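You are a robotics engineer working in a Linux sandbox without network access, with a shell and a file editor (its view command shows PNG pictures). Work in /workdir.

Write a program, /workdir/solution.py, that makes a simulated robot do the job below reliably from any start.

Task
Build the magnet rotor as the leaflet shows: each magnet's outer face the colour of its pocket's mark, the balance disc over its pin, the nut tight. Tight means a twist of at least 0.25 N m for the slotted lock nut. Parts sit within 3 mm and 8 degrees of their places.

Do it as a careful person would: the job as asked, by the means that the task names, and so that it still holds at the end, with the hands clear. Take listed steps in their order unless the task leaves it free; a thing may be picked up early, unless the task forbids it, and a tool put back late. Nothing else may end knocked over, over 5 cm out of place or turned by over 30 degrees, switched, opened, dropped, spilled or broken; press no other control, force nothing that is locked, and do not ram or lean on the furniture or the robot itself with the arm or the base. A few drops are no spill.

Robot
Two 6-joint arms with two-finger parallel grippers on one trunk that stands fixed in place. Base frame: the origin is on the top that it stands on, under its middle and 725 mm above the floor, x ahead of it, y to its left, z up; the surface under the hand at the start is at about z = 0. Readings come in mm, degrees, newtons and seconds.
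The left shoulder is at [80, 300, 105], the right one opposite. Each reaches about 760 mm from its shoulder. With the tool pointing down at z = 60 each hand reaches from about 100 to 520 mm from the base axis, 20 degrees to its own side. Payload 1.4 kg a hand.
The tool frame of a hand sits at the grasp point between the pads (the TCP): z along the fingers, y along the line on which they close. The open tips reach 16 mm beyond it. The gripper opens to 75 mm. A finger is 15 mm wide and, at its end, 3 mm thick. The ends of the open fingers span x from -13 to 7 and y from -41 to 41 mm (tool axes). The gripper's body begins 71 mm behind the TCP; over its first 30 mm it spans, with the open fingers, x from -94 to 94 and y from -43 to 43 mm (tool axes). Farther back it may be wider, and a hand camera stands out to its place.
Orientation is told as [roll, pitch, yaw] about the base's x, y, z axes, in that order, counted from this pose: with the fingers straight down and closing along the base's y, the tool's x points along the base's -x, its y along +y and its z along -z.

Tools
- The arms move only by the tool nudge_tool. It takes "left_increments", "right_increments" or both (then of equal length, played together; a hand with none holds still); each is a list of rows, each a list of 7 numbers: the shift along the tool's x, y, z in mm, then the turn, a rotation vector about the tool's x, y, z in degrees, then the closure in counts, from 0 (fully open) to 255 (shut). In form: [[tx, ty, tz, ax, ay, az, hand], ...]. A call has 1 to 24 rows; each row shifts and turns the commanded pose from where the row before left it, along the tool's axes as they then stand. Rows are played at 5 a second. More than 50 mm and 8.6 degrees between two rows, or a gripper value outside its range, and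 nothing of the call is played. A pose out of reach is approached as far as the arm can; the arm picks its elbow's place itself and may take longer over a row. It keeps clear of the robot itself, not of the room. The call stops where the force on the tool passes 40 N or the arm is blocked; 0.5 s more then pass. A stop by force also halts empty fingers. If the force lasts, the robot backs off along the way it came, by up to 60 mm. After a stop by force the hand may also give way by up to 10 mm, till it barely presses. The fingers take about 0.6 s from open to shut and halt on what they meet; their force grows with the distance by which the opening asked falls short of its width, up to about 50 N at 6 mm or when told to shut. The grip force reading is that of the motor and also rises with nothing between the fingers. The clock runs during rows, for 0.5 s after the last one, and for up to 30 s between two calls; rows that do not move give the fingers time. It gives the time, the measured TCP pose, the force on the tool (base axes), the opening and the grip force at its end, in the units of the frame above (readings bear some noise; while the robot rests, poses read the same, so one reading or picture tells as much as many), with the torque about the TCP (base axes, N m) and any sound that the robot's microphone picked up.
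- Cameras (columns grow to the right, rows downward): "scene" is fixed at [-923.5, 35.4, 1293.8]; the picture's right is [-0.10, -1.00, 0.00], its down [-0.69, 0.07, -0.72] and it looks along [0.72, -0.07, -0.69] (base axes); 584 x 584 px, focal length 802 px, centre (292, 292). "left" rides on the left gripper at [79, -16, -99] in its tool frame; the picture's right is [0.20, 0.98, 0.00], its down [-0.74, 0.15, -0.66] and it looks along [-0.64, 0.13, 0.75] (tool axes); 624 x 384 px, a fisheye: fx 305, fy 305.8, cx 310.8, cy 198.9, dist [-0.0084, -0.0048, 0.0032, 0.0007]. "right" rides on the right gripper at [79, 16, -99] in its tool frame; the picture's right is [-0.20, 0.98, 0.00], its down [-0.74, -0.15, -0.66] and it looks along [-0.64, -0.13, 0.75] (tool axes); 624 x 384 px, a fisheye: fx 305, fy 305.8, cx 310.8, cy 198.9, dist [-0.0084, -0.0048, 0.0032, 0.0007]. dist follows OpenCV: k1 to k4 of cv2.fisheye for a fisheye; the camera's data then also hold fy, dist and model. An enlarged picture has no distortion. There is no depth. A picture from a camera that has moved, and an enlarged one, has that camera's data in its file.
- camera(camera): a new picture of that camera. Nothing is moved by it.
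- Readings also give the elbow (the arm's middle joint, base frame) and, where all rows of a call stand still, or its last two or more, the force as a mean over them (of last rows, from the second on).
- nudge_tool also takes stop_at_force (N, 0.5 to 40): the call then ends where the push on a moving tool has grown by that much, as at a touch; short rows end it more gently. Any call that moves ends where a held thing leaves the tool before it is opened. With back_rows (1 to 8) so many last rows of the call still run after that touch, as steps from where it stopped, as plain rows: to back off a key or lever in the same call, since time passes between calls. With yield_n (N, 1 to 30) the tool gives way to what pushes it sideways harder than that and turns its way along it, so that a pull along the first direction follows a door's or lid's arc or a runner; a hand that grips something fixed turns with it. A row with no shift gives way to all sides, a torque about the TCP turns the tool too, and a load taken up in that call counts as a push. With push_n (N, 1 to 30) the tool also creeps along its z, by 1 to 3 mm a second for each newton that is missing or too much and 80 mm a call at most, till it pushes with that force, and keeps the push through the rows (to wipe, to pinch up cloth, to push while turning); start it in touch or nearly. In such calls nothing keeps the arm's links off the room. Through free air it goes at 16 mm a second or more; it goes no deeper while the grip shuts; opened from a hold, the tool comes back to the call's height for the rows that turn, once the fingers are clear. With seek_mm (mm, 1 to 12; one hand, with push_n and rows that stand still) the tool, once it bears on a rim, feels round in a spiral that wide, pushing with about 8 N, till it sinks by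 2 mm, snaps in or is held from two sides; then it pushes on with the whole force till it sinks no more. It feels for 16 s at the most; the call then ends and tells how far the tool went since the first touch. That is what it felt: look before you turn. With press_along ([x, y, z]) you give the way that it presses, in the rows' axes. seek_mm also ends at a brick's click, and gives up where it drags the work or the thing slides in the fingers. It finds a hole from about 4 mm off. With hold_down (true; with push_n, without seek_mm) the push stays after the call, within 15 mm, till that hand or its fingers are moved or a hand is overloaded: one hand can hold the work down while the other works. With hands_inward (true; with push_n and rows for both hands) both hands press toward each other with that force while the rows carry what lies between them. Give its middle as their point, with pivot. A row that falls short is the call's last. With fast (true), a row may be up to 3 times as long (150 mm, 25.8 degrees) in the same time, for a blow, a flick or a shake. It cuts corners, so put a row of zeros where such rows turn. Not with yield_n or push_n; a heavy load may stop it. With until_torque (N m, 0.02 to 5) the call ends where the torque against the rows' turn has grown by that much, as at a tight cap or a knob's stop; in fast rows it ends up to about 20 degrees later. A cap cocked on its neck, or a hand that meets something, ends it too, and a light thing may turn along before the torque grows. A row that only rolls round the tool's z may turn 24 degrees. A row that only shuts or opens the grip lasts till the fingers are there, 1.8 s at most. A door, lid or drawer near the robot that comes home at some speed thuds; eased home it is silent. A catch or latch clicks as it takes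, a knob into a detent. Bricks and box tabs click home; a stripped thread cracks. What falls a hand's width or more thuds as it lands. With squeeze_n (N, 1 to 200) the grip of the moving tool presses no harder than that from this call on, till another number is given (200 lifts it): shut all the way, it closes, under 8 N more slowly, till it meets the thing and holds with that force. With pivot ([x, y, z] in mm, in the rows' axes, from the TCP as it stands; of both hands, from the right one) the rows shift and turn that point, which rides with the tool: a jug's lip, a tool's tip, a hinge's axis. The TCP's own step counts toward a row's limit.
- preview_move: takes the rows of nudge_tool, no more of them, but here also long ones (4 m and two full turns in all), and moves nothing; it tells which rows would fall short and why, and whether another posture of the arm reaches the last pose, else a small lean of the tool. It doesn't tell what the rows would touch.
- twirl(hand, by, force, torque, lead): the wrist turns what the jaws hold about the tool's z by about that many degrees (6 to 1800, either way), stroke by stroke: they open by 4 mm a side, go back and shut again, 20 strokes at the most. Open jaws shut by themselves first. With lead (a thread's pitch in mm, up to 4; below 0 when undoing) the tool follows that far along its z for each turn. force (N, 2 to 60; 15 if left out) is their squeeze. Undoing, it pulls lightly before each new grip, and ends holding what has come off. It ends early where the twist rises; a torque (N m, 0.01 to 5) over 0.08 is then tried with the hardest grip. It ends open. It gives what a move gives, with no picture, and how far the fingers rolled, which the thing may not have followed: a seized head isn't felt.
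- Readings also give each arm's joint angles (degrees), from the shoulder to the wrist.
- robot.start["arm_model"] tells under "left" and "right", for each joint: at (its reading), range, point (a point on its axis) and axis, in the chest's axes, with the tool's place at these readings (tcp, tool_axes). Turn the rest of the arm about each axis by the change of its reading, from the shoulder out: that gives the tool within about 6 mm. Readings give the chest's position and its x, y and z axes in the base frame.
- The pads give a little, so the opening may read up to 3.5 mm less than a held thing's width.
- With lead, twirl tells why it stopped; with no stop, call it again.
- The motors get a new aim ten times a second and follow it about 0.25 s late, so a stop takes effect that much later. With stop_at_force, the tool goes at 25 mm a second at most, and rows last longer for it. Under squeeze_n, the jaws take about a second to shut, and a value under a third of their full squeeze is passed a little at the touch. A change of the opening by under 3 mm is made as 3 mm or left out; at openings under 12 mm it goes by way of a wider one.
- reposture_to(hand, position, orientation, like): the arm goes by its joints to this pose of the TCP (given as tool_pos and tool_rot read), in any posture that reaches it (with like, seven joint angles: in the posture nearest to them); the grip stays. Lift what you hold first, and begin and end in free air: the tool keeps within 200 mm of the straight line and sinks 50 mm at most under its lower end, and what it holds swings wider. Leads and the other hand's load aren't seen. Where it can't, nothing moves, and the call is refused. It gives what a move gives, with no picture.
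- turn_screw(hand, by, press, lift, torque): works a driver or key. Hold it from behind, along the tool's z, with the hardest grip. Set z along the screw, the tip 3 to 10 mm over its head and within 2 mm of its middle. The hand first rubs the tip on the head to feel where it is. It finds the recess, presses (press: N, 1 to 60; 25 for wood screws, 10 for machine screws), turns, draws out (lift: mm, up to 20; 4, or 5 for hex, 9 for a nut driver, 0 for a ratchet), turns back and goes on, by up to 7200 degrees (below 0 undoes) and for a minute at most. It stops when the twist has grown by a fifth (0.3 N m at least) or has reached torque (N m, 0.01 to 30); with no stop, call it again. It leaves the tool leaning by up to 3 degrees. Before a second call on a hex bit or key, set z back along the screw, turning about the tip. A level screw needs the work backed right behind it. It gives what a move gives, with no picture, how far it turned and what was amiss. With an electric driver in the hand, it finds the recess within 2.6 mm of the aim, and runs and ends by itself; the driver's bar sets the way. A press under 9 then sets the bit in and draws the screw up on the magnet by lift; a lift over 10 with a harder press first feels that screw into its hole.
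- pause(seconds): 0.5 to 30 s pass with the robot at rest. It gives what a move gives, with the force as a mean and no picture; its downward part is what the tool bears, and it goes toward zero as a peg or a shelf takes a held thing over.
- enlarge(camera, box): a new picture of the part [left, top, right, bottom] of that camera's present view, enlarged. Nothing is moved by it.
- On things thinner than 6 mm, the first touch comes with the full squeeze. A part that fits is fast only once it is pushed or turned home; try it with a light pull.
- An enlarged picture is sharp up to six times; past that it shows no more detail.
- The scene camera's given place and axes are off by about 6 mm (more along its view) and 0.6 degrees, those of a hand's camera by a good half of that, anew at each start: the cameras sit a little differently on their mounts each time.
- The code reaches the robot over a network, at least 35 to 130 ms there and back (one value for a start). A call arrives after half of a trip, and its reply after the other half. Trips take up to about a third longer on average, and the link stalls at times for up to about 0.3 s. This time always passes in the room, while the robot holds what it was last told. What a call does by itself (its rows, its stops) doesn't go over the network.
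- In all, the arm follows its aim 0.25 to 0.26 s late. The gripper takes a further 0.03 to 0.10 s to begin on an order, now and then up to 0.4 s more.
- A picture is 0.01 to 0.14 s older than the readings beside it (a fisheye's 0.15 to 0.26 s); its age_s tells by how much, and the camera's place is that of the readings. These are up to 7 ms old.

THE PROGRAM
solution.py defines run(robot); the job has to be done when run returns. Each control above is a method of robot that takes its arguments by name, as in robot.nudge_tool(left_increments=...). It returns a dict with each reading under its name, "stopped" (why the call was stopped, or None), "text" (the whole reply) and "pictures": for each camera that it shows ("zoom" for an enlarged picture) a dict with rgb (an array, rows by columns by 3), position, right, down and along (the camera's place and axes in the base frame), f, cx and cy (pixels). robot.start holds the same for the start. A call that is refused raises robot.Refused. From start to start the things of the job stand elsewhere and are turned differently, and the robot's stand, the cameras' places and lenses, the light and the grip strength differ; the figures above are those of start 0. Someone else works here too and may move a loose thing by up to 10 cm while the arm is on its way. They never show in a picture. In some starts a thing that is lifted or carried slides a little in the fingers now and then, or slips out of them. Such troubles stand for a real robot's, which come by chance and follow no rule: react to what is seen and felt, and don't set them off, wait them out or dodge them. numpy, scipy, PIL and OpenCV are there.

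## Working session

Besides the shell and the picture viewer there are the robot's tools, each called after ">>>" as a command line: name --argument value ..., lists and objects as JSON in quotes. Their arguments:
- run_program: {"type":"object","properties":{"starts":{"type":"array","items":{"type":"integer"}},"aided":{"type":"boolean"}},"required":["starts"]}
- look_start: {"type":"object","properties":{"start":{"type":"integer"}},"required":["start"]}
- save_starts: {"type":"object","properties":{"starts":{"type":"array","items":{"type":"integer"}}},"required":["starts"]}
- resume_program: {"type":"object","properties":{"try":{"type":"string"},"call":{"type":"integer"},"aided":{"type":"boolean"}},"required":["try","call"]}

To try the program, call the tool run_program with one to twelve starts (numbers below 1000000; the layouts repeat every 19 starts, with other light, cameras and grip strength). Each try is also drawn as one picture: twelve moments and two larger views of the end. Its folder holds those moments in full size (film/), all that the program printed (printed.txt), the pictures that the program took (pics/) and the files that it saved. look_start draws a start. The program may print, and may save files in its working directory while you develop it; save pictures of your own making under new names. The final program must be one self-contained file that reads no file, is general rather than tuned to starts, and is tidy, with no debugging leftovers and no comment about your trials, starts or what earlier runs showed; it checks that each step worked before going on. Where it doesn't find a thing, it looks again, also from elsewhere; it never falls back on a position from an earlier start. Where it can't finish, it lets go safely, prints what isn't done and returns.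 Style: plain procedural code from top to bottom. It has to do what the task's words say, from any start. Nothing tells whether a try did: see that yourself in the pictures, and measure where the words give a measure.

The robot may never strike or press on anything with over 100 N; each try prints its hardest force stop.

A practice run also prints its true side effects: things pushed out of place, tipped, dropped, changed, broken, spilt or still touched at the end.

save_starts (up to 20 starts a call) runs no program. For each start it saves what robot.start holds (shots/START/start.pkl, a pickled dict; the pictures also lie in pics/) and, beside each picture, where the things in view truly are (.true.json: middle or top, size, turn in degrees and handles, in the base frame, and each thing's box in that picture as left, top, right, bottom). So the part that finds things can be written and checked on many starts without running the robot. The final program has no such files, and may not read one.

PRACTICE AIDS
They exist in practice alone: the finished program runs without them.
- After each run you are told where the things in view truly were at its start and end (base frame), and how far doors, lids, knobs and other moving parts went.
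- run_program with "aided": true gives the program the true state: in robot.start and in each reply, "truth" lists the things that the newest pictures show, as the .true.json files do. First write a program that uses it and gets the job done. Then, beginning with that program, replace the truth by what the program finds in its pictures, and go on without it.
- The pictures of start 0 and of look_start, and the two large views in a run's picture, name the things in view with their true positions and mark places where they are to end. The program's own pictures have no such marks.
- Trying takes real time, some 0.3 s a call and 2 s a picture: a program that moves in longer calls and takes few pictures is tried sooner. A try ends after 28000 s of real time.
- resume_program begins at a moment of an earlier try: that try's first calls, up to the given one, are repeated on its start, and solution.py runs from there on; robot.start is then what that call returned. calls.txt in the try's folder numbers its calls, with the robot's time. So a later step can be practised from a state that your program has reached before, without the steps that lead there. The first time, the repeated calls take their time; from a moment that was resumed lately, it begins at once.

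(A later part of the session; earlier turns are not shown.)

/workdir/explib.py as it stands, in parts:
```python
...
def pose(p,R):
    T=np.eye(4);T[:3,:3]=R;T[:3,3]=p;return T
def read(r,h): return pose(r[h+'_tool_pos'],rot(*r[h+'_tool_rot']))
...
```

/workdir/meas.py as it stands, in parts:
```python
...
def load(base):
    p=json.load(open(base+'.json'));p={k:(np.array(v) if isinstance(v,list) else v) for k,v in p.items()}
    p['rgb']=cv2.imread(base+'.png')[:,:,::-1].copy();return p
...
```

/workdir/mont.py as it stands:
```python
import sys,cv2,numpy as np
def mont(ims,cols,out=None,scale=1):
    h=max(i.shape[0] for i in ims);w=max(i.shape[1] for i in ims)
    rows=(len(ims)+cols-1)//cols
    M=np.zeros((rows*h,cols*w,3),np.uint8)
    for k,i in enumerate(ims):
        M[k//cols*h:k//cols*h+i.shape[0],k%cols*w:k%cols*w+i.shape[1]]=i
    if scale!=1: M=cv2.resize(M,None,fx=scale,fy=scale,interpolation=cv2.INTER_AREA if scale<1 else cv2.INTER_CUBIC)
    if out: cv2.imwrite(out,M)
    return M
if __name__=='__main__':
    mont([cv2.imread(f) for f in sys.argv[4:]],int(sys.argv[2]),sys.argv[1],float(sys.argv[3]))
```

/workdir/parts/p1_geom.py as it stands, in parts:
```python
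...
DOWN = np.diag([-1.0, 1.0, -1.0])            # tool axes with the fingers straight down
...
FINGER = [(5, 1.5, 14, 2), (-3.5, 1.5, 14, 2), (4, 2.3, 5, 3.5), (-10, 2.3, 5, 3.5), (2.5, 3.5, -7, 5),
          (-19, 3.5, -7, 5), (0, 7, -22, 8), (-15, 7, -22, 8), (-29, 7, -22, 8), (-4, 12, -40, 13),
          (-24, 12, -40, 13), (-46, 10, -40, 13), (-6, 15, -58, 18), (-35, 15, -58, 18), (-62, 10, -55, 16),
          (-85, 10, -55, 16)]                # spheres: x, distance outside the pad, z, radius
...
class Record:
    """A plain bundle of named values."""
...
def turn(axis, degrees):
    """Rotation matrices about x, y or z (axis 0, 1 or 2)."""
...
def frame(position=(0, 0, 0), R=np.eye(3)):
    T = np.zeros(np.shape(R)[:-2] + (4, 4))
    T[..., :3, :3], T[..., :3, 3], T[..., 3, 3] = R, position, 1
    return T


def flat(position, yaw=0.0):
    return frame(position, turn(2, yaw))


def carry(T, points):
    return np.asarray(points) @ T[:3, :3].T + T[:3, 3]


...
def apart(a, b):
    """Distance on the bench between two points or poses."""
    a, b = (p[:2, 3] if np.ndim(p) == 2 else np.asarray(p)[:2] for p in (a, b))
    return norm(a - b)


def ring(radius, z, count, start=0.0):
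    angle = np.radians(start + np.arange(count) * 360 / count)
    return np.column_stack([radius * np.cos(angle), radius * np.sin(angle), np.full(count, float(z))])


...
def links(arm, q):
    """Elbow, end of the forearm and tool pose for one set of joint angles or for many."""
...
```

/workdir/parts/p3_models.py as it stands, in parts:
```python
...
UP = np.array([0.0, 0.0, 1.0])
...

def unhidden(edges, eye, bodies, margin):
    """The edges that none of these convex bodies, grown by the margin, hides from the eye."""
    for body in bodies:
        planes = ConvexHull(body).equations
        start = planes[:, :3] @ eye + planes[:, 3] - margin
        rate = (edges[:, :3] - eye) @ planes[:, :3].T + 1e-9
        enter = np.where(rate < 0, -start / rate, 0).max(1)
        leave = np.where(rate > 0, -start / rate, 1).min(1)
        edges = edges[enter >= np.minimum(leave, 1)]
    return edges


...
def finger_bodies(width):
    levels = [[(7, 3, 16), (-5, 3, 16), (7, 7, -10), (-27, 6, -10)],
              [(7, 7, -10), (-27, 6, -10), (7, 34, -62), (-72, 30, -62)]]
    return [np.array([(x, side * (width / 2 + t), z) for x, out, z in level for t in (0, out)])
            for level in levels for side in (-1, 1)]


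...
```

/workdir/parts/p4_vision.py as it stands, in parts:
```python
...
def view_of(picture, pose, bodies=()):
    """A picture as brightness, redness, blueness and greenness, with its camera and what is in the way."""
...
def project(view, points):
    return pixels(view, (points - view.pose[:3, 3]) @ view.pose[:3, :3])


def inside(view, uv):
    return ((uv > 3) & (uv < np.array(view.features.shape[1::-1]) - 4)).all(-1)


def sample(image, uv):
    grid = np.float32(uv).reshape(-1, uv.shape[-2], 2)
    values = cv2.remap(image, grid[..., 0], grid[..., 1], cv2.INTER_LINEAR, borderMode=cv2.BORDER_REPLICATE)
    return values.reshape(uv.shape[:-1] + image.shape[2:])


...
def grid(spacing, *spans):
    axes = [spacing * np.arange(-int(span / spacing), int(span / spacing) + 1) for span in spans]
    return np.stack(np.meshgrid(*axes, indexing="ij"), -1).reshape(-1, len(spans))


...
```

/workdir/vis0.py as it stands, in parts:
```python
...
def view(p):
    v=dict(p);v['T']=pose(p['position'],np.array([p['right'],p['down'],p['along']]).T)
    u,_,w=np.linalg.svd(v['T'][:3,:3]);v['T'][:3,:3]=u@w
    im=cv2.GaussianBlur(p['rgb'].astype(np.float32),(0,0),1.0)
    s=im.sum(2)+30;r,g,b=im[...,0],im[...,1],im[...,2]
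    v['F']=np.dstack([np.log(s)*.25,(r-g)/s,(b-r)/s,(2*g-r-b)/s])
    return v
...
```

```bash
cd /workdir && ls runs | tail -5; ls runs/013_start8 | head -30; grep -v ' fit ' runs/013_start8/dev.txt | cut -c1-260 | sed -n 8,70p
```

```text
010_start112
010_start113
011_start8
012_start8
013_start8
calls.txt
dev.pkl
dev.txt
film
film.png
fit001.jpg
fit002.jpg
fit003.jpg
fit004.jpg
fit005.jpg
fit006.jpg
fit007.jpg
fit008.jpg
fit009.jpg
fit010.jpg
fit011.jpg
fit012.jpg
fit013.jpg
fit014.jpg
fit015.jpg
fit016.jpg
fit017.jpg
fit018.jpg
fit019.jpg
fit020.jpg
fit021.jpg
fit022.jpg
fit023.jpg
fit024.jpg
fit025.jpg
[22 35] holder [245.5  23.7   0.5] [-0.   0.   0.5  0.2  0.3 -0. ] painted 1.00
[24 39] arrive [-0.2 -0.2 -0.3  0.4 -0.1  0. ]
[24 39] settle True [-0.2 -0.2 -0.3  0.4 -0.1  0. ] [ 0.2  0.7  0.5 -0.5 -0.7 -0.3]
[25 40] closed 7.40 [-0.3 -0.   0.1  0.2 -0.1  0. ]
[26 43] lifted 7.00 [ 0.  -0.8  3.6  0.6  0.4 -0.1]
[27 43] load True [ 0.1 -0.2  0.1  0.1 -0.   0. ]
[30 49] --- off (0, 0)
[31 51] arrive [-0.5  0.5  1.  -0.1 -0.3 -0.1]
[32 52] settle True [-0.   0.4  3.7  0.2  0.1  0. ]
[33 52] seen [ 0.3  2.1  3.3  0.2  0.1 -0.3] [(array([0.3, 3. , 2.5]), -135.0, 0)] [ 0.1 -0.2  0.1 -0.  -0.   0. ]
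[34 71] !! nudge_tool None ['the right tool went since the first touch: [-0.7, 1.0, -0.6]']
[34 71] seek [-2.6  2.4 -1.3  2.5  1.8  0.4] [-4.5, -2.3, 10.4]
[35 71] seen [-1.4  2.8 -0.3  2.6  1.8  0.5] [(array([-1.1,  3. , -0.5]), -134.0, 3)] [ 0.2 -0.3  0.1 -0.1 -0.1  0. ] [-45.0]
[36 73] up [-1.2  3.2  0.2  1.9  0.1  0.6]
[36 73] --- off (2.8, 0)
[37 74] arrive [-1.2  3.2  0.4  0.1 -0.6 -0.1]
[43 80] settle False [-2.6 -1.5  1.  -0.8  0.7  0.2]
[44 80] seen [-3.8 -1.9  0.5 -0.8  0.8 -0.1] [(array([-3.2, -0.5, -0.5]), -135.0, 1)] [ 0.1 -0.2  0.1 -0.  -0.1  0. ]
[45 98] !! nudge_tool None ['the right tool went since the first touch: [1.3, 1.2, 0.1]']
[45 98] seek [-4.6 -0.4  0.1 -1.4 -0.1  0.4] [-3.5, 0.1, 11.4]
[46 98] seen [-4.8 -2.3  0.6 -1.4 -0.1  0.7] [(array([-4.6, -0.5,  0.5]), -134.0, 1)] [ 0.1 -0.3  0.1 -0.1 -0.1  0. ] [-45.0]
[47 101] up [-5.  -1.9  1.2 -1.3 -0.1  0.9]
[47 101] --- off (0, 2.8)
[48 102] arrive [-4.8 -1.4  0.6 -1.2  0.5  0.4]
[54 108] settle False [-1.5  7.8  0.9  0.5 -0.1 -0.3]
[55 108] seen [-1.8  7.4  0.3  0.4 -0.1 -0.3] [(array([-1.8,  8. , -0.5]), -135.0, 1)] [ 0.1 -0.3  0.1 -0.  -0.1  0. ]
[56 127] !! nudge_tool None ['the right tool went since the first touch: [-0.4, 1.4, -0.5]']
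[56 127] seek [-3.4  6.1 -0.9  2.8 -1.6  0. ] [-5.0, -4.2, 10.7]
[57 127] seen [-1.2  8.7 -0.1  3.2 -1.6 -0.3] [(array([-1.1,  8.7, -0.5]), -135.0, 4)] [ 0.1 -0.3  0.  -0.1 -0.1  0. ] [-45.0]
[58 129] up [-0.2 11.3  0.4  2.9 -2.9 -0.5]
[58 129] --- off (-2.5, -2.5)
[59 131] arrive [-1.7  8.1  0.5  1.9 -0.8 -0.2]
[65 137] settle False [-1.9  4.9  0.9  1.5 -0.8 -0.3]
[66 137] seen [-1.8  5.9  0.   1.7 -1.  -0.2] [(array([-1.8,  6.6, -0.5]), -135.0, 2)] [ 0.1 -0.3  0.  -0.1 -0.   0. ]
[67 155] !! nudge_tool None ['the right tool went since the first touch: [-0.5, 4.3, 0.4]']
[67 155] seek [-5.3  2.2 -0.3 -0.7  0.3  0.1] [-5.9, -1.5, 10.6]
[68 155] seen [-5.5  0.4  0.4 -0.8  0.4  0.2] [(array([-5.3,  1.6, -0.5]), -134.0, 1)] [ 0.1 -0.3  0.  -0.  -0.   0. ] [-45.0]
[69 158] up [-22.9  -4.    2.2  -2.3   3.8   0.3]
[69 158] --- off (0, -4)
[70 159] arrive [-22.7  -3.1   1.   -0.9   4.1  -0.3]
[76 166] settle False [-21.3  -1.    1.6  -0.    3.8  -0.4]
[77 166] seen [-22.8  -2.4   0.5  -0.6   4.1  -0.3] [(array([-20.9,  -1.2,  -0.5]), -135.0, 4)] [ 0.1 -0.5  0.  -0.3 -0.   0. ]
[78 184] !! nudge_tool None ['the right tool went since the first touch: [0.3, 2.2, 0.2]']
[78 184] seek [-25.7  -3.3  -0.4   1.7   4.6  -0.6] [-2.5, -1.4, 13.4]
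[79 184] seen [-24.9  -1.7   0.7   2.    4.6  -0.9] [(array([-22.3,  -1.2,   0.5]), -135.0, 5)] [ 0.1 -0.6 -0.  -0.3 -0.1  0. ] [-45.0]
[80 186] up [-24.9  -1.4   1.4   1.8   4.   -0.9]
[82 206] !! nudge_tool None ['the right tool went since the first touch: [0.9, 1.4, 0.0]']
[84 210] === pocket 2 score 16.00 w 26.00 lean -5 [235.1 -15.4  27. ]
[87 214] holder [246.   25.1   3.4] [-0.   0.   3.4 -0.3  0.6  0. ] painted 1.00
[89 218] arrive [-5.7  5.  13.6  0.8  0.4  0.6]
[95 225] settle False [-4.8  4.3 12.7  0.9  0.1  0.9] [ 0.6 -1.3 -1.7  1.6 -0.4 -1. ]
[96 226] closed 25.00 [-4.5  2.  12.4  1.5 -0.   0.8]
[97 230] lifted 25.00 [-8.   4.3 25.2  2.4 -0.1  1.5]
[98 230] load False [ 0.   0.  12.7  0.   0.   0. ]
[102 239] --- off (0, 0)
[103 242] arrive [ -3.  -11.   -1.3  -1.2   0.3   0.4]
[109 248] settle False [-3.  -9.7 -0.4 -1.2  0.1 -0.1]
[110 248] seen [ -3.3 -10.2  -0.6  -1.2   0.3   0.1] [(array([-40.7,  25.2,  -0.5]), -133.0, 0), (array([ -6. , -10.8,   0.5]), 136.0, 1)] [0. 0. 0. 0. 0. 0.]
[111 266] !! nudge_tool None ['the right tool went since the first touch: [-0.9, 0.8, -0.3]']
[111 266] seek [ -3.4 -10.1  -2.3  -0.3   2.4  -0.7] [-6.8, -1.7, 11.6]
[112 266] seen [-3.4 -9.4 -0.9 -0.2  2.6 -0.7] [(array([-40.7,  25.2,  -0.5]), -133.0, 0), (array([ -5.3, -10.1,  -0.5]), 135.0, 2)] [0. 0. 0. 0. 0. 0.] [-45.0]
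[113 268] up [ -2.8 -10.   -0.1   0.1   2.1  -1. ]
[113 268] --- off (2.8, 0)
```

```bash
cd /workdir && ls runs/006_start6/pics | head -60 | tr '\n' ' '; python mont.py tmp/a.jpg 3 0.55 runs/013_start8/fit003.jpg runs/013_start8/fit004.jpg runs/013_start8/fit005.jpg runs/013_start8/fit006.jpg runs/013_start8/fit010.jpg runs/013_start8/fit012.jpg
```

```text
000_left.json 000_left.png 000_right.json 000_right.png 000_scene.json 000_scene.png 002_zoom.json 002_zoom.png 003_zoom.json 003_zoom.png 005_zoom.json 005_zoom.png 006_zoom.json 006_zoom.png 007_zoom.json 007_zoom.png 012_zoom.json 012_zoom.png 015_zoom.json 015_zoom.png 017_zoom.json 017_zoom.png 020_zoom.json 020_zoom.png 022_zoom.json 022_zoom.png 025_zoom.json 025_zoom.png 027_zoom.json 027_zoom.png 033_zoom.json 033_zoom.png 035_zoom.json 035_zoom.png 038_zoom.json 038_zoom.png 040_zoom.json 040_zoom.png 043_zoom.json 043_zoom.png 045_zoom.json 045_zoom.png 048_zoom.json 048_zoom.png 053_zoom.json 053_zoom.png 056_zoom.json 056_zoom.png 058_zoom.json 058_zoom.png 060_zoom.json 060_zoom.png 063_zoom.json 063_zoom.png 065_zoom.json 065_zoom.png 067_zoom.json 067_zoom.png 
```

View /workdir/tmp/a.jpg

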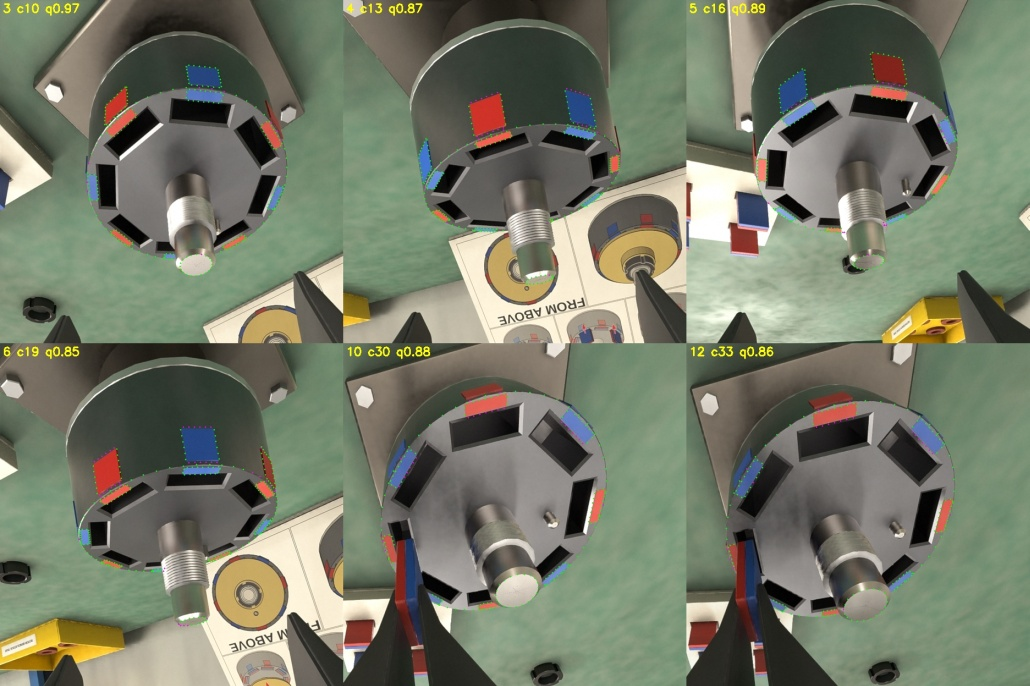

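```bash
cd /workdir && python mont.py tmp/a.jpg 6 0.33 $(ls runs/006_start6/pics/0[1-6]*_zoom.png)
```

```text
(no output)
```

View /workdir/tmp/a.jpg

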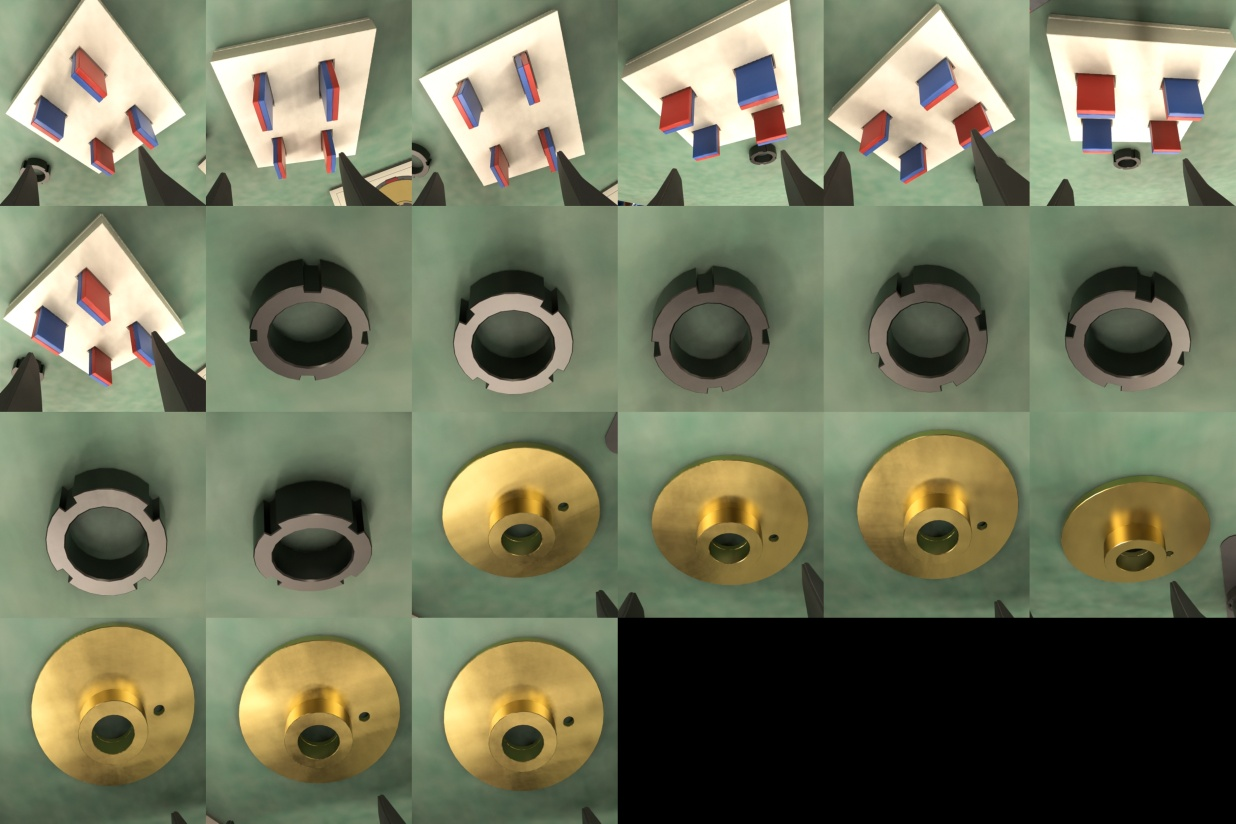

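```bash
cd /workdir && cat > t13.py <<'E'
import pickle,sys,cv2,numpy as np
from mont import mont
L=pickle.load(open('tmp/layouts.pkl','rb'))
r=L[int(sys.argv[1])][0]
log=pickle.load(open(r+'/log.pkl','rb'))
ims=[]
for tag,rep,last in log:
    if tag.startswith('surv') or tag=='scene':
        p=list(rep['pictures'].values())[0]
        im=np.ascontiguousarray(p['rgb'][:,:,::-1]); 
        if tag=='scene': im=cv2.resize(im,(384,384)); sc=im; continue
        cv2.putText(im,tag+str(np.round(p['position']).astype(int)),(5,20),0,.6,(0,255,255),2);ims.append(im)
mont(ims+[sc],3,'tmp/a.jpg',.72)
print([t for t,_,_ in log], log[-1][1].keys(), log[-1][2].keys())
E
python t13.py 14
```

```text
['scene0', 'fingleft', 'fingright', 'scene', 'survleft', 'survleft', 'survleft', 'survleft', 'survright', 'survright', 'survright', 'survright'] dict_keys(['stopped', 'text', 'taken', 'truth', 'pictures']) dict_keys(['stopped', 'text', 'time', 'left_tool_pos', 'left_tool_rot', 'left_force', 'left_mean force', 'left_moment', 'left_width', 'left_gripper_force', 'left_joint angles', 'left_elbow', 'right_tool_pos', 'right_tool_rot', 'right_force', 'right_mean force', 'right_moment', 'right_width', 'right_gripper_force', 'right_joint angles', 'right_elbow', "right joints allow a turn about the tool's z of", 'chest position', 'chest axes', 'truth'])
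```

View /workdir/tmp/a.jpg

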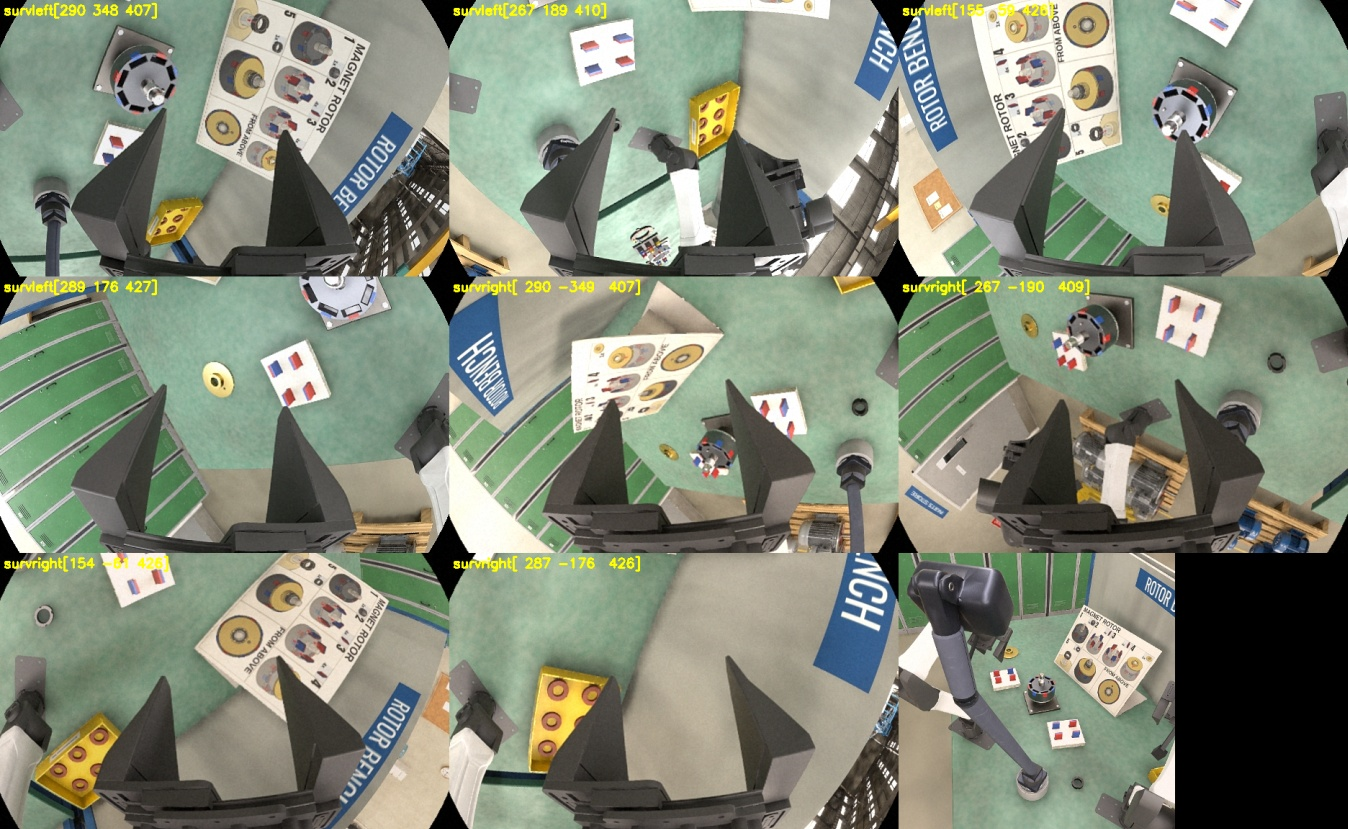

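```bash
cd /workdir && cat > t14.py <<'E'
from off import *
L=pickle.load(open('tmp/layouts.pkl','rb'))
def views(k):
    log=pickle.load(open(L[k][0]+'/log.pkl','rb'));out=[]
    for tag,rep,last in log:
        if tag.startswith('surv') or tag=='scene':
            p=list(rep['pictures'].values())[0]
            u,_,v=np.linalg.svd(np.column_stack([p[a] for a in('right','down','along')]))
            out.append((tag,view_of(p,frame(p['position'],u@v)),last))
    return out
if __name__=='__main__':
  X,Y=np.meshgrid(np.arange(100,450,8.),np.arange(-350,350,8.),indexing='ij');P=np.dstack([X,Y,0*X])
  for k in range(19):
    s=''
    for tag,v,last in views(k):
        uv=project(v,P);ok=inside(v,uv);f=sample(v.features,uv)[ok]
        g=-f[:,1]/4/f[:,0]; b=f[:,0]; m=g>.045
        s+=f' {tag[4]}:{np.percentile(g[m],10)*100:.0f}/{np.median(g[m])*100:.0f} b{np.median(b[m]):.0f}' if m.sum()>30 else ' -'
    print(k,s)
E
python t14.py
```

```text
0  e:6/6 b391 l:5/5 b397 l:5/5 b448 l:5/5 b340 l:5/5 b400 r:5/6 b424 r:5/6 b416 r:5/5 b403 r:5/5 b426
1  e:5/6 b404 l:5/6 b419 l:5/6 b458 l:5/6 b375 l:5/6 b410 r:5/6 b394 r:5/6 b403 r:5/5 b418 r:5/5 b386
2  e:5/5 b441 l:5/5 b427 l:5/5 b412 l:5/6 b365 l:5/5 b424 - - - -
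3  e:5/5 b385 l:5/5 b361 l:5/6 b347 l:5/5 b383 l:5/5 b406 r:5/5 b371 r:5/5 b396 r:5/5 b350 r:5/5 b399
4  e:5/5 b398 l:5/6 b558 l:5/6 b523 l:5/7 b405 l:6/7 b458 r:5/5 b488 r:5/6 b449 r:5/5 b487 r:5/5 b399
5  e:5/6 b469 l:5/6 b489 l:5/6 b488 l:5/6 b427 l:5/6 b429 r:6/7 b446 r:6/7 b439 r:5/6 b474 r:5/6 b411
6  e:5/6 b378 l:5/5 b391 l:5/5 b382 l:5/6 b375 l:5/5 b416 r:5/6 b467 r:5/6 b405 r:5/5 b493 r:5/6 b418
7  e:6/7 b335 l:5/5 b432 l:5/5 b454 l:6/7 b432 l:5/6 b444 r:6/7 b383 r:6/7 b420 r:5/6 b389 r:5/6 b415
8  e:5/6 b433 l:5/6 b451 l:5/6 b427 l:5/5 b433 l:5/5 b410 r:5/5 b457 r:5/6 b450 r:5/5 b500 r:5/5 b431
9  e:5/6 b458 l:5/5 b453 l:5/5 b434 l:5/5 b402 l:5/5 b390 r:6/7 b353 r:6/7 b401 r:5/6 b437 r:5/6 b405
10  e:5/6 b456 l:5/5 b454 l:5/5 b457 l:5/5 b423 l:5/5 b506 r:5/6 b444 r:6/7 b474 r:5/5 b520 r:5/6 b429
11  e:5/5 b441 l:5/6 b365 l:5/5 b399 l:5/6 b330 l:5/6 b309 r:5/6 b485 r:5/6 b465 r:5/5 b469 r:5/6 b459
12  e:5/6 b449 l:5/5 b461 l:5/5 b483 l:5/5 b389 l:5/5 b481 r:5/5 b480 r:5/5 b441 r:5/5 b443 r:5/5 b440
13  e:5/5 b427 l:5/6 b654 l:5/6 b613 l:5/5 b677 l:5/5 b637 r:5/5 b440 r:5/5 b430 r:5/5 b396 r:5/5 b395
14  e:5/5 b439 l:5/6 b445 l:5/6 b527 l:5/6 b481 l:5/6 b452 r:5/5 b506 r:5/5 b435 r:5/5 b408 r:5/5 b469
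15  e:5/5 b480 l:5/5 b614 l:5/5 b560 l:5/6 b480 l:5/6 b468 r:5/5 b468 r:5/5 b427 r:5/5 b469 r:5/5 b425
16  e:5/6 b508 l:5/5 b531 l:5/5 b514 l:5/5 b489 l:5/5 b445 r:5/6 b468 r:5/6 b449 r:5/5 b515 r:5/5 b444
17  e:5/6 b431 l:6/7 b450 l:6/7 b475 l:6/7 b488 l:6/7 b491 r:6/7 b475 r:6/7 b450 r:6/7 b495 r:6/7 b472
18  e:5/5 b392 l:5/5 b422 l:5/6 b406 l:5/5 b400 l:5/5 b453 r:5/5 b380 r:5/5 b397 r:5/5 b388 -
```

```bash
cd /workdir && cat > t15.py <<'E'
from t14 import *
X,Y=np.meshgrid(np.arange(-40,780,4.),np.arange(-640,640,4.),indexing='ij');P=np.dstack([X,Y,0*X])
def strange(v):
    uv=project(v,P);ok=inside(v,uv);f=sample(v.features,uv)
    c=np.dstack([-f[...,1],f[...,3]+f[...,1]])/(4*f[...,:1])
    m=ok&(c[...,0]>.02)&(c[...,1]>0)
    b=np.median(c[m],0);br=np.median(f[...,0][m])
    s=np.clip(2*norm(c-b,axis=-1)/norm(b)-.8,0,1)
    s=np.maximum(s,np.clip(4*(.55-f[...,0]/br),0,1))
    return np.where(ok,s,.5),b,sample(v.rgb,uv)*ok[...,None]
ims=[]
for k in map(int,sys.argv[1:]):
    row=[];rgb=[]
    for tag,v,last in views(k):
        s,b,im=strange(v);print(k,tag,b*100)
        row.append(cv2.cvtColor(np.uint8(s[::-1,::-1]*255),cv2.COLOR_GRAY2BGR));rgb.append(im[::-1,::-1,::-1])
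    ims+=rgb[:5]+row[:5]+rgb[5:]+[0*row[0]]+row[5:]+[0*row[0]]
mont(ims,5,'tmp/a.jpg',.9)
E
python t15.py 2
```

```text
2 scene [4.29 5.22]
2 survleft [4.18 4.94]
2 survleft [4.5  5.16]
2 survleft [5.28 5.88]
2 survleft [5.53 6.01]
2 survright [2.43 0.63]
2 survright [nan nan]
2 survright [ 2.67 12.01]
2 survright [nan nan]
numpy/_core/fromnumeric.py:3860: RuntimeWarning: Mean of empty slice.
  return _methods._mean(a, axis=axis, dtype=dtype,
numpy/_core/_methods.py:136: RuntimeWarning: invalid value encountered in divide
  ret = um.true_divide(
numpy/_core/_methods.py:144: RuntimeWarning: invalid value encountered in divide
  ret = ret.dtype.type(ret / rcount)
/workdir/t15.py:16: RuntimeWarning: invalid value encountered in cast
  row.append(cv2.cvtColor(np.uint8(s[::-1,::-1]*255),cv2.COLOR_GRAY2BGR));rgb.append(im[::-1,::-1,::-1])
```

View /workdir/tmp/a.jpg

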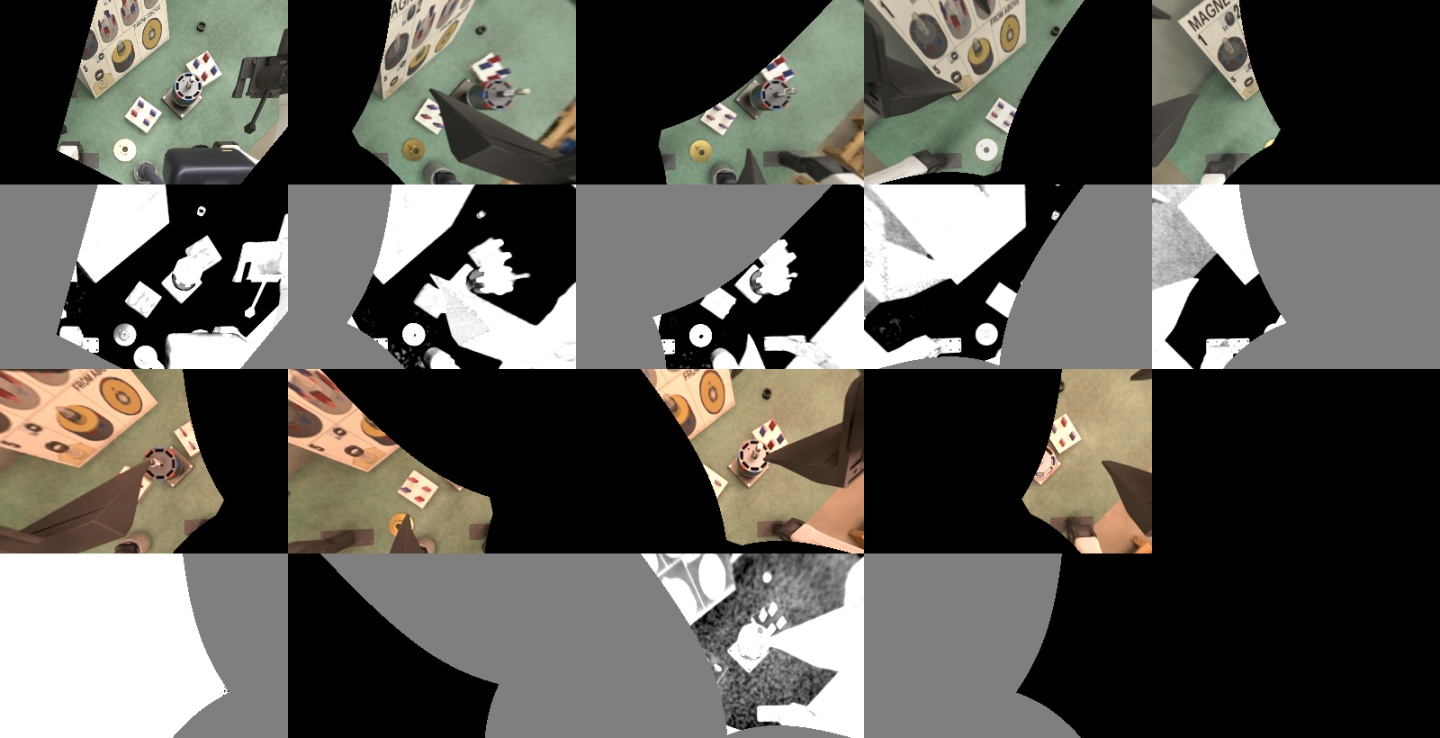

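```bash
cd /workdir && cat > t16.py <<'E'
from t14 import *
X,Y=np.meshgrid(np.arange(-40,780,8.),np.arange(-640,640,8.),indexing='ij');P=np.dstack([X,Y,0*X])
def lc(rgb):
    l=np.log(np.float32(rgb)+5);return np.stack([l[...,0]-l[...,2],l[...,1]-(l[...,0]+l[...,2])/2],-1)
for k in range(19):
    s=''
    V=views(k)
    for tag,v,last in (V[0],V[1],V[3],V[5],V[7]):
        uv=project(v,P);ok=inside(v,uv);c=lc(sample(cv2.blur(v.rgb,(3,3)),uv)[ok])
        b=np.median(c[c[:,1]>.08],0)
        s+=f' | {tag[4]} {b[0]*100:.0f},{b[1]*100:.0f}'
        if tag!='scene':
            T=links(Record(foot=np.array([60,300 if tag[4]=='l' else -300,0.])),np.array(last[tag[4:]+'_joint angles'])[[0,1,3,4,5,6]])[2]
            n=tag[4:];r,p_,y=last[n+'_tool_rot'];T=frame(last[n+'_tool_pos'],turn(2,y)@turn(1,p_)@turn(0,r)@DOWN)
            pts=carry(T,[(x,s_*(37.5+o),z) for x,o,z,_ in FINGER[4:12] for s_ in(-1,1)])
            f=np.median(lc(sample(cv2.blur(v.rgb,(9,9)),project(v,pts))),0);s+=f' f {f[0]*100:.0f},{f[1]*100:.0f}'
    print(k,s)
E
python t16.py
```

```text
0  | e -4,18 | l 4,14 f 7,3 | l 6,17 f 7,0 | r -1,17 f 2,2 | r -2,16 f 5,3
1  | e 0,17 | l 2,17 f 17,12 | l 3,17 f 14,5 | r 2,17 f 15,4 | r 2,16 f 17,6
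2  | e 3,14 | l 3,14 f 13,3 | l 2,17 f 13,3 | r 37,12 f 50,-5 | r 37,9 f 53,-2
3  | e 5,17 | l 6,19 f 22,2 | l 6,19 f 25,1 | r 12,19 f 26,7 | r 11,20 f 21,4
4  | e 9,15 | l -1,16 f 10,11 | l 0,18 f 11,4 | r 5,18 f 18,3 | r 7,15 f 18,7
5  | e -2,18 | l 0,16 f 8,4 | l 0,17 f 8,6 | r -1,19 f 7,3 | r -1,16 f 9,9
6  | e -1,15 | l 7,14 f 13,5 | l 5,19 f 14,5 | r 0,19 f 9,3 | r 1,15 f 11,6
7  | e 0,21 | l 1,13 f 9,7 | l 0,20 f 7,4 | r 1,22 f 9,6 | r 1,19 f 13,6
8  | e 0,16 | l 3,17 f 16,6 | l 2,18 f 15,4 | r 3,18 f 15,3 | r 3,16 f 14,6
9  | e -4,17 | l 4,15 f 12,5 | l 5,17 f 11,2 | r -2,20 f 4,3 | r -2,16 f 6,8
10  | e -1,15 | l 3,15 f 12,4 | l 3,17 f 14,4 | r -3,18 f 7,2 | r -2,15 f 8,6
11  | e 8,19 | l 6,16 f 14,8 | l 6,18 f 14,6 | r 2,20 f 10,4 | r 2,17 f 13,8
12  | e -3,17 | l 6,12 f 14,4 | l 5,16 f 14,1 | r 6,18 f 15,2 | r 7,14 f 19,4
13  | e 5,17 | l 6,19 f 14,11 | l 4,16 f 9,5 | r 10,18 f 16,8 | r 11,18 f 20,5
14  | e 1,15 | l -5,16 f 6,6 | l -7,16 f 7,1 | r 2,16 f 17,4 | r 4,16 f 16,3
15  | e 1,13 | l 2,14 f 12,8 | l 1,18 f 13,2 | r 8,17 f 21,2 | r 9,14 f 24,7
16  | e -1,16 | l 4,16 f 15,6 | l 4,17 f 14,3 | r 3,18 f 14,5 | r 4,15 f 15,6
17  | e -1,17 | l -10,16 f 0,7 | l -12,17 f -2,2 | r -11,17 f 0,6 | r -9,18 f 0,5
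18  | e 8,18 | l 8,19 f 23,7 | l 9,19 f 19,7 | r 19,17 f 32,5 | r 19,18 f 30,4
```

```bash
cd /workdir && python - <<'E'
import re
s=open('parts/p3_models.py').read()
s=s.replace('''def unhidden(edges, eye, bodies, margin):
    """The edges that none of these convex bodies, grown by the margin, hides from the eye."""
    for body in bodies:
        planes = ConvexHull(body).equations
        start = planes[:, :3] @ eye + planes[:, 3] - margin
        rate = (edges[:, :3] - eye) @ planes[:, :3].T + 1e-9
        enter = np.where(rate < 0, -start / rate, 0).max(1)
        leave = np.where(rate > 0, -start / rate, 1).min(1)
        edges = edges[enter >= np.minimum(leave, 1)]
    return edges
''','''def in_sight(points, eye, bodies, margin):
    """Which points none of these convex bodies, grown by the margin, hides from the eye."""
    clear = np.ones(points.shape[:-1], bool)
    for body in bodies:
        planes = ConvexHull(body).equations
        start = planes[:, :3] @ eye + planes[:, 3] - margin
        rate = (points - eye) @ planes[:, :3].T + 1e-9
        enter = np.where(rate < 0, -start / rate, 0).max(-1)
        clear &= enter >= np.where(rate > 0, -start / rate, 1).min(-1).clip(max=1)
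    return clear


def unhidden(edges, eye, bodies, margin):
    return edges[in_sight(edges[:, :3], eye, bodies, margin)]
''')
s=s.replace('''    levels = [[(7, 3, 16), (-5, 3, 16), (7, 7, -10), (-27, 6, -10)],
              [(7, 7, -10), (-27, 6, -10), (7, 34, -62), (-72, 30, -62)]]''','''    levels = [[(7, 3, 16), (-5, 3, 16), (7, 7, -10), (-27, 6, -10)],
              [(7, 7, -10), (-27, 6, -10), (7, 34, -62), (-72, 30, -62)]]''')
open('parts/p3_models.py','w').write(s)
E
cat > t17.py <<'E'
from t14 import *
import time
CELL=4.0
BENCH=np.pad(grid(CELL,420,640)+[360,0],((0,0),(0,1))).reshape(211,321,3)
def oddness(view,height):
    points=BENCH+height*UP
    uv=project(view,points)
    seen=inside(view,uv)&in_sight(points,view.pose[:3,3],view.bodies,2)
    red,green,blue=np.moveaxis(np.log(sample(cv2.blur(np.float32(view.rgb),(2,2)),uv)+5),-1,0)
    tint=np.dstack([(red-blue)/2,green-(red+blue)/2,green])
    greenish=seen&(tint[...,1]>.09)
    if greenish.sum()<500: return np.zeros(seen.shape),tint
    off=tint-np.median(tint[greenish],0)
    odd=np.maximum(norm(off[...,:2],axis=-1)/.04-2.5,(-off[...,2]-.65)/.15)
    return seen*odd.clip(-1,1),off
def likeness(chart,within,around,yaw=0):
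    kernel=np.zeros((131,131),np.float32)
    for pts,sign in((within,1),(around,-1)):
        i,j=np.round(carry(flat((0,0,0),yaw),pts)[:,:2]/CELL).astype(int).T+65
        np.add.at(kernel,(i,j),sign/len(pts)/2)
    return cv2.filter2D(np.float32(chart),-1,kernel,borderType=cv2.BORDER_CONSTANT)
def peaks(score,n,least,gap=12):
    score=score.copy();out=[]
    while len(out)<n and score.max()>least:
        i,j=np.unravel_index(score.argmax(),score.shape);out.append((score[i,j],BENCH[i,j]));score[max(0,i-gap):i+gap,max(0,j-gap):j+gap]=-9
    return out
def vv(k):
    out=[]
    for tag,v,last in views(k)[1:]:
        n=tag[4:];r,p_,y=last[n+'_tool_rot'];T=frame(last[n+'_tool_pos'],turn(2,y)@turn(1,p_)@turn(0,r)@DOWN)
        v.bodies=[carry(T,b) for b in finger_bodies(75)];out.append(v)
    return out
TEM={'slotted lock nut':(7,np.vstack([ring(14,0,24)]),np.vstack([ring(32,0,40),ring(38,0,40)])),
     'balance disc':(4,np.vstack([ring(28,0,40),ring(42,0,60)]),np.vstack([ring(60,0,80),ring(66,0,80)])),
     'magnet holder':(15,np.vstack([ring(25,0,30),ring(50,0,70)]),np.vstack([ring(85,0,90),ring(95,0,90)])),
     'rotor core':(99,np.vstack([ring(25,0,30),ring(48,0,70)]),np.vstack([ring(70,0,90),ring(85,0,90)]))}
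if __name__=='__main__':
  for k in range(19):
    V=vv(k);print('layout',k)
    for name,(h,a,b) in TEM.items():
        tr=[t['centre'] for t in L[k][1] if t['name']==name];s=''
        for v in V:
            o,off=oddness(v,h)
            P=peaks(likeness(o,a,b),3,.55)
            s+=' | '+' '.join((f'*{min(apart(p,t) for t in tr):.0f}:' if min(apart(p,t) for t in tr)<60 else '')+f'{sc*100:.0f}' for sc,p in P)
        print('  ',name[-6:],s)
E
python t17.py 2>&1 | cut -c1-200
```

```text
layout 0
   ck nut  | *52:97 69 66 | 97 67 65 | 66 59 58 | 64 60 57 | 65 64 63 | 60 59 59 | 76 65 64 | *15:100 64 61
   e disc  | *6:100 | *9:100 56 | *9:95 |  |  | 67 *41:59 |  | 59
   holder  | 81 *30:79 75 | 80 65 *13:62 | *18:87 79 | 64 | 64 64 | *21:94 64 63 | *15:77 74 | *5:70 63
   r core  | *19:68 66 | *31:61 59 | 69 | 56 | *22:75 | 87 | *59:73 67 60 | 56
layout 1
   ck nut  | *37:83 70 *13:69 | 86 77 68 | 61 | 63 63 57 | 70 59 58 | 59 59 58 | *50:95 65 62 | *30:94 59 58
   e disc  | *26:100 | *37:100 56 | *19:100 | *24:61 | 71 | *30:100 79 62 |  | 60
   holder  | *54:75 66 64 | 95 *44:87 61 | 60 57 | 63 | *23:88 68 57 | *14:88 79 65 | *14:89 *46:87 56 | *28:98 82 *28:58
   r core  | 74 *10:68 | 81 69 61 |  |  | *24:67 62 | 72 | 75 68 | 83 *25:68
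layout 2
   ck nut  | *42:96 66 65 | 67 65 62 | *48:86 58 58 | 59 59 57 | 64 61 60 | 72 66 62 | *42:99 75 61 | 73 68 62
   e disc  | *10:99 | *6:100 55 | *6:100 57 |  |  | 64 57 | 62 | 
   holder  | 58 57 *19:57 | *4:80 65 62 | *22:84 59 | 62 58 | 64 55 | *50:64 57 55 | 76 71 70 | 
   r core  |  | 55 | 57 | 55 | *10:70 | 57 | 69 64 | 
layout 3
   ck nut  | 61 61 59 | *31:95 70 59 | 61 59 58 | 65 | *9:100 73 71 | *17:100 59 59 | *13:96 61 60 | *11:97 62 58
   e disc  | 100 72 56 | 77 | *43:100 61 59 |  | *40:92 67 58 | 61 60 | *31:76 57 | 
   holder  | *21:100 *55:78 59 | *26:98 67 | *4:99 68 67 |  | *33:82 79 *21:62 | *14:93 | *33:79 75 72 | 63 58
   r core  | 83 | 76 | 94 *30:66 |  | 86 57 | 77 | *15:70 68 *38:60 | 58 57
layout 4
   ck nut  | *47:98 69 64 | *21:94 62 61 | 61 60 59 | 59 58 56 | 63 63 62 | 69 60 60 | 63 61 61 | *13:97 59 59
   e disc  | *22:100 | *20:100 58 | *15:98 |  | 73 | *29:81 74 60 |  | 60
   holder  | 90 *29:87 73 | *22:97 82 72 | 66 | 60 | *38:82 78 59 | *15:72 72 61 | *6:80 *16:80 63 | 78 *9:76
   r core  | 81 *30:75 59 | 77 *19:69 67 | 61 |  | *18:78 64 | 57 | 71 59 59 | *21:70
layout 5
   ck nut  | 78 77 67 | 70 64 60 | 61 59 58 | 66 60 55 | 71 63 62 | 62 59 58 | 75 *9:67 65 | *4:98 59 59
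   e disc  | *19:88 57 | *28:100 61 | *12:86 |  |  | *5:89 67 60 |  | 61
   holder  | *59:75 72 67 | *35:95 88 67 | 62 |  | *6:100 75 | *15:74 72 | *6:100 *3:79 | *5:91 72 *10:68
   r core  | 72 70 66 | 83 68 *33:60 |  |  | 83 *11:67 | 59 | 77 62 59 | *20:75 67
layout 6
   ck nut  | 80 70 69 | 81 77 72 | 61 56 56 | 75 62 59 | 69 65 63 | 73 61 60 | 66 63 62 | *14:96 61 58
   e disc  | *26:100 | *40:100 59 56 | *34:97 55 | *28:96 | 62 | *27:99 66 |  | 
   holder  | 62 61 60 | *53:79 71 61 | 77 59 | 67 | 74 *11:69 | *19:98 82 58 | 76 *19:63 | *14:98 86 58
   r core  |  | 79 *38:66 59 |  | 61 | *15:84 55 | 88 | 79 | *10:81 77 59
layout 7
   ck nut  | 68 65 62 | *9:97 68 63 | 64 61 59 | 62 57 | *17:99 66 59 | *24:99 65 *51:61 | *20:99 59 58 | *12:99 66 63
   e disc  | *2:88 | 57 | *11:100 | *10:100 | *39:55 | *52:94 65 56 | 57 | 
   holder  | *24:59 58 | *13:65 65 *17:64 | 84 | 79 63 | 68 | 100 *41:86 57 | *24:82 70 *26:65 | *11:95 87 63
   r core  |  | 63 *20:58 56 |  | 56 | *21:73 | 69 59 | *42:71 62 | *13:84 77 58
layout 8
   ck nut  | 97 73 69 | 66 65 63 | 67 61 59 | 60 58 57 | 70 64 62 | 61 60 59 | *16:97 62 62 | *13:96 63 60
   e disc  | *13:99 60 | 67 *8:65 57 | *12:100 | *9:100 | 66 | *16:100 73 60 |  | 57
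   holder  | *27:68 *47:65 63 | *7:82 *19:69 61 | *20:89 73 | 64 60 | 71 65 | *16:93 92 55 | 73 59 | *10:96 70
   r core  | *19:65 | *37:66 60 *16:55 | 69 |  | *29:77 | 81 | *50:67 | 79 *6:58
layout 9
   ck nut  | 94 63 62 | 92 67 63 | 65 58 58 | 57 56 | 68 62 60 | 60 59 59 | *38:97 62 62 | *31:99 64 62
   e disc  | *20:100 | *27:98 69 | *25:96 59 |  | 66 | *36:85 65 60 |  | 56
   holder  | 89 75 69 | 77 *33:74 60 | 61 *56:60 58 | 65 | *40:79 57 *10:57 | *25:83 78 60 | *41:89 *19:70 58 | 69
   r core  | 71 *52:69 | *56:65 56 |  | 56 | 73 *34:57 | 72 | 88 58 *22:58 | *10:56
layout 10
   ck nut  | 74 72 72 | *52:97 63 57 | 59 59 58 | 63 57 55 | 72 *8:71 65 | 60 59 59 | *14:95 60 60 | *11:91 63 59
   e disc  | *15:97 | *22:100 58 56 | *15:78 59 |  | 71 | 78 61 61 |  | 56
   holder  | *45:79 68 60 | *31:78 77 70 | *8:75 | 62 | 67 59 | *7:70 60 58 | *24:91 *11:74 66 | 75 *14:75
   r core  | 79 *37:70 | *33:70 *59:63 | 59 | 55 | *37:73 | 55 | 74 *42:64 60 | *13:66 61
layout 11
   ck nut  | *25:95 78 75 | 68 64 63 | 61 57 56 | 71 59 | *10:72 68 64 | 64 58 57 | *6:68 67 59 | 61 58 58
   e disc  | *17:100 | *17:96 59 | *15:96 57 | *21:57 | 67 | *8:99 81 61 |  | 56
   holder  | 70 58 55 | *20:91 *51:74 68 | 64 *13:57 |  | 67 64 | *19:87 61 | 75 | *2:97 75
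   r core  | 56 | 74 69 68 | 60 |  | *35:77 | 65 | *46:67 | 77 *12:67
layout 12
   ck nut  | 72 64 63 | 79 72 58 | 76 69 60 | 65 61 | 72 61 60 | 60 56 56 | *13:95 66 61 | 67 65 62
   e disc  |  | *27:100 | *31:58 57 |  | *13:61 60 | *6:96 75 58 |  | 
   holder  |  | 89 |  |  | *4:72 64 | 74 59 55 | *4:73 64 | *5:91 74
   r core  |  |  |  |  | 55 |  | 60 | 75 *7:70
layout 13
   ck nut  | 67 61 61 | 61 61 57 | *12:91 63 61 | 60 59 58 | *22:93 76 69 | 70 66 63 | *21:90 60 60 | 62 61 57
   e disc  |  | 64 60 59 | *10:71 | *12:98 57 | *51:90 | 70 60 | 58 | 
   holder  | *5:91 65 63 | *9:98 56 55 | *4:89 70 57 | *5:94 92 69 | 98 58 57 | 100 *35:76 65 | 55 | 65 61
   r core  | 82 *33:74 | 88 | 77 *45:67 | 85 *5:59 | 61 58 58 | 72 68 66 |  | 67 58
layout 14
   ck nut  | 70 69 64 | 61 61 60 | 64 63 63 | 65 61 61 | *17:99 77 74 | *10:98 73 62 | *11:93 60 60 | 59 59 58
   e disc  |  | 65 | 57 | *19:100 57 | *31:100 66 58 | *54:97 73 57 | 60 57 | 
   holder  | 65 65 | *22:98 56 55 | 74 *13:58 55 | *22:94 68 68 | 78 *27:62 *22:56 | 98 *23:96 *50:69 | *12:71 | 69 64
   r core  | *19:77 | 87 | *53:71 | 76 *9:58 | *53:63 | 82 71 68 |  | 61
layout 15
   ck nut  | *3:93 62 58 | 67 57 56 | 58 58 57 | 62 59 58 | 63 61 61 | 65 60 59 | *53:92 69 63 | *16:79 62 61
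   e disc  | *2:86 | *4:66 | *2:100 | *2:99 |  | *38:97 67 | 62 | 
   holder  | 58 57 | *30:80 *5:76 63 | 92 | 63 62 | *29:75 67 | *40:98 93 59 | 74 70 *26:59 | *25:88
   r core  |  | 72 61 58 | 57 | 57 | *25:74 60 | 92 58 58 | *35:78 58 | 67
layout 16
   ck nut  | 78 60 58 | 96 68 61 | 67 64 61 | 62 | 70 62 60 | 64 60 59 | 70 64 63 | *17:96 69 63
   e disc  | *28:99 | *23:72 70 | *26:92 57 | *32:90 |  | *45:94 64 |  | 
   holder  | 66 62 60 | *26:79 60 57 | 57 |  | *6:87 76 | 92 | *25:98 *27:69 | *28:88 66
   r core  | 59 56 |  |  |  | *23:74 65 | 56 | 80 61 | 80 *5:61
layout 17
   ck nut  | *14:80 73 66 | *9:97 59 59 | 67 62 61 | 62 61 57 | 78 78 77 | *56:77 66 64 | 62 60 60 | 75 63 59
   e disc  |  | 61 59 56 | *18:99 56 | *18:100 56 | 73 | 68 65 64 |  | 
   holder  | 70 68 | *6:87 | *26:85 *24:81 79 | *29:98 85 64 | 83 70 62 | 100 *53:96 66 | 61 *21:56 55 | 62 60
   r core  | *29:75 | 74 | 71 *37:63 62 | 75 *23:74 | 78 67 66 | 88 69 *40:67 |  | 61
layout 18
   ck nut  | 65 59 58 | *41:91 70 59 | 60 59 58 | 58 | *17:98 66 61 | *30:99 68 58 | *17:99 64 62 | 62 56
   e disc  | *37:100 65 57 | 72 59 | *18:92 57 | 56 | 100 59 | 73 56 | *55:100 | 
   holder  | *29:99 *47:93 60 | *25:90 74 | *27:98 *36:94 72 |  | *47:82 66 56 | *30:89 61 | *43:72 72 65 | 67
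   r core  | 77 67 | 70 | 89 68 *41:67 |  | 69 | 61 | *52:75 | 57
```

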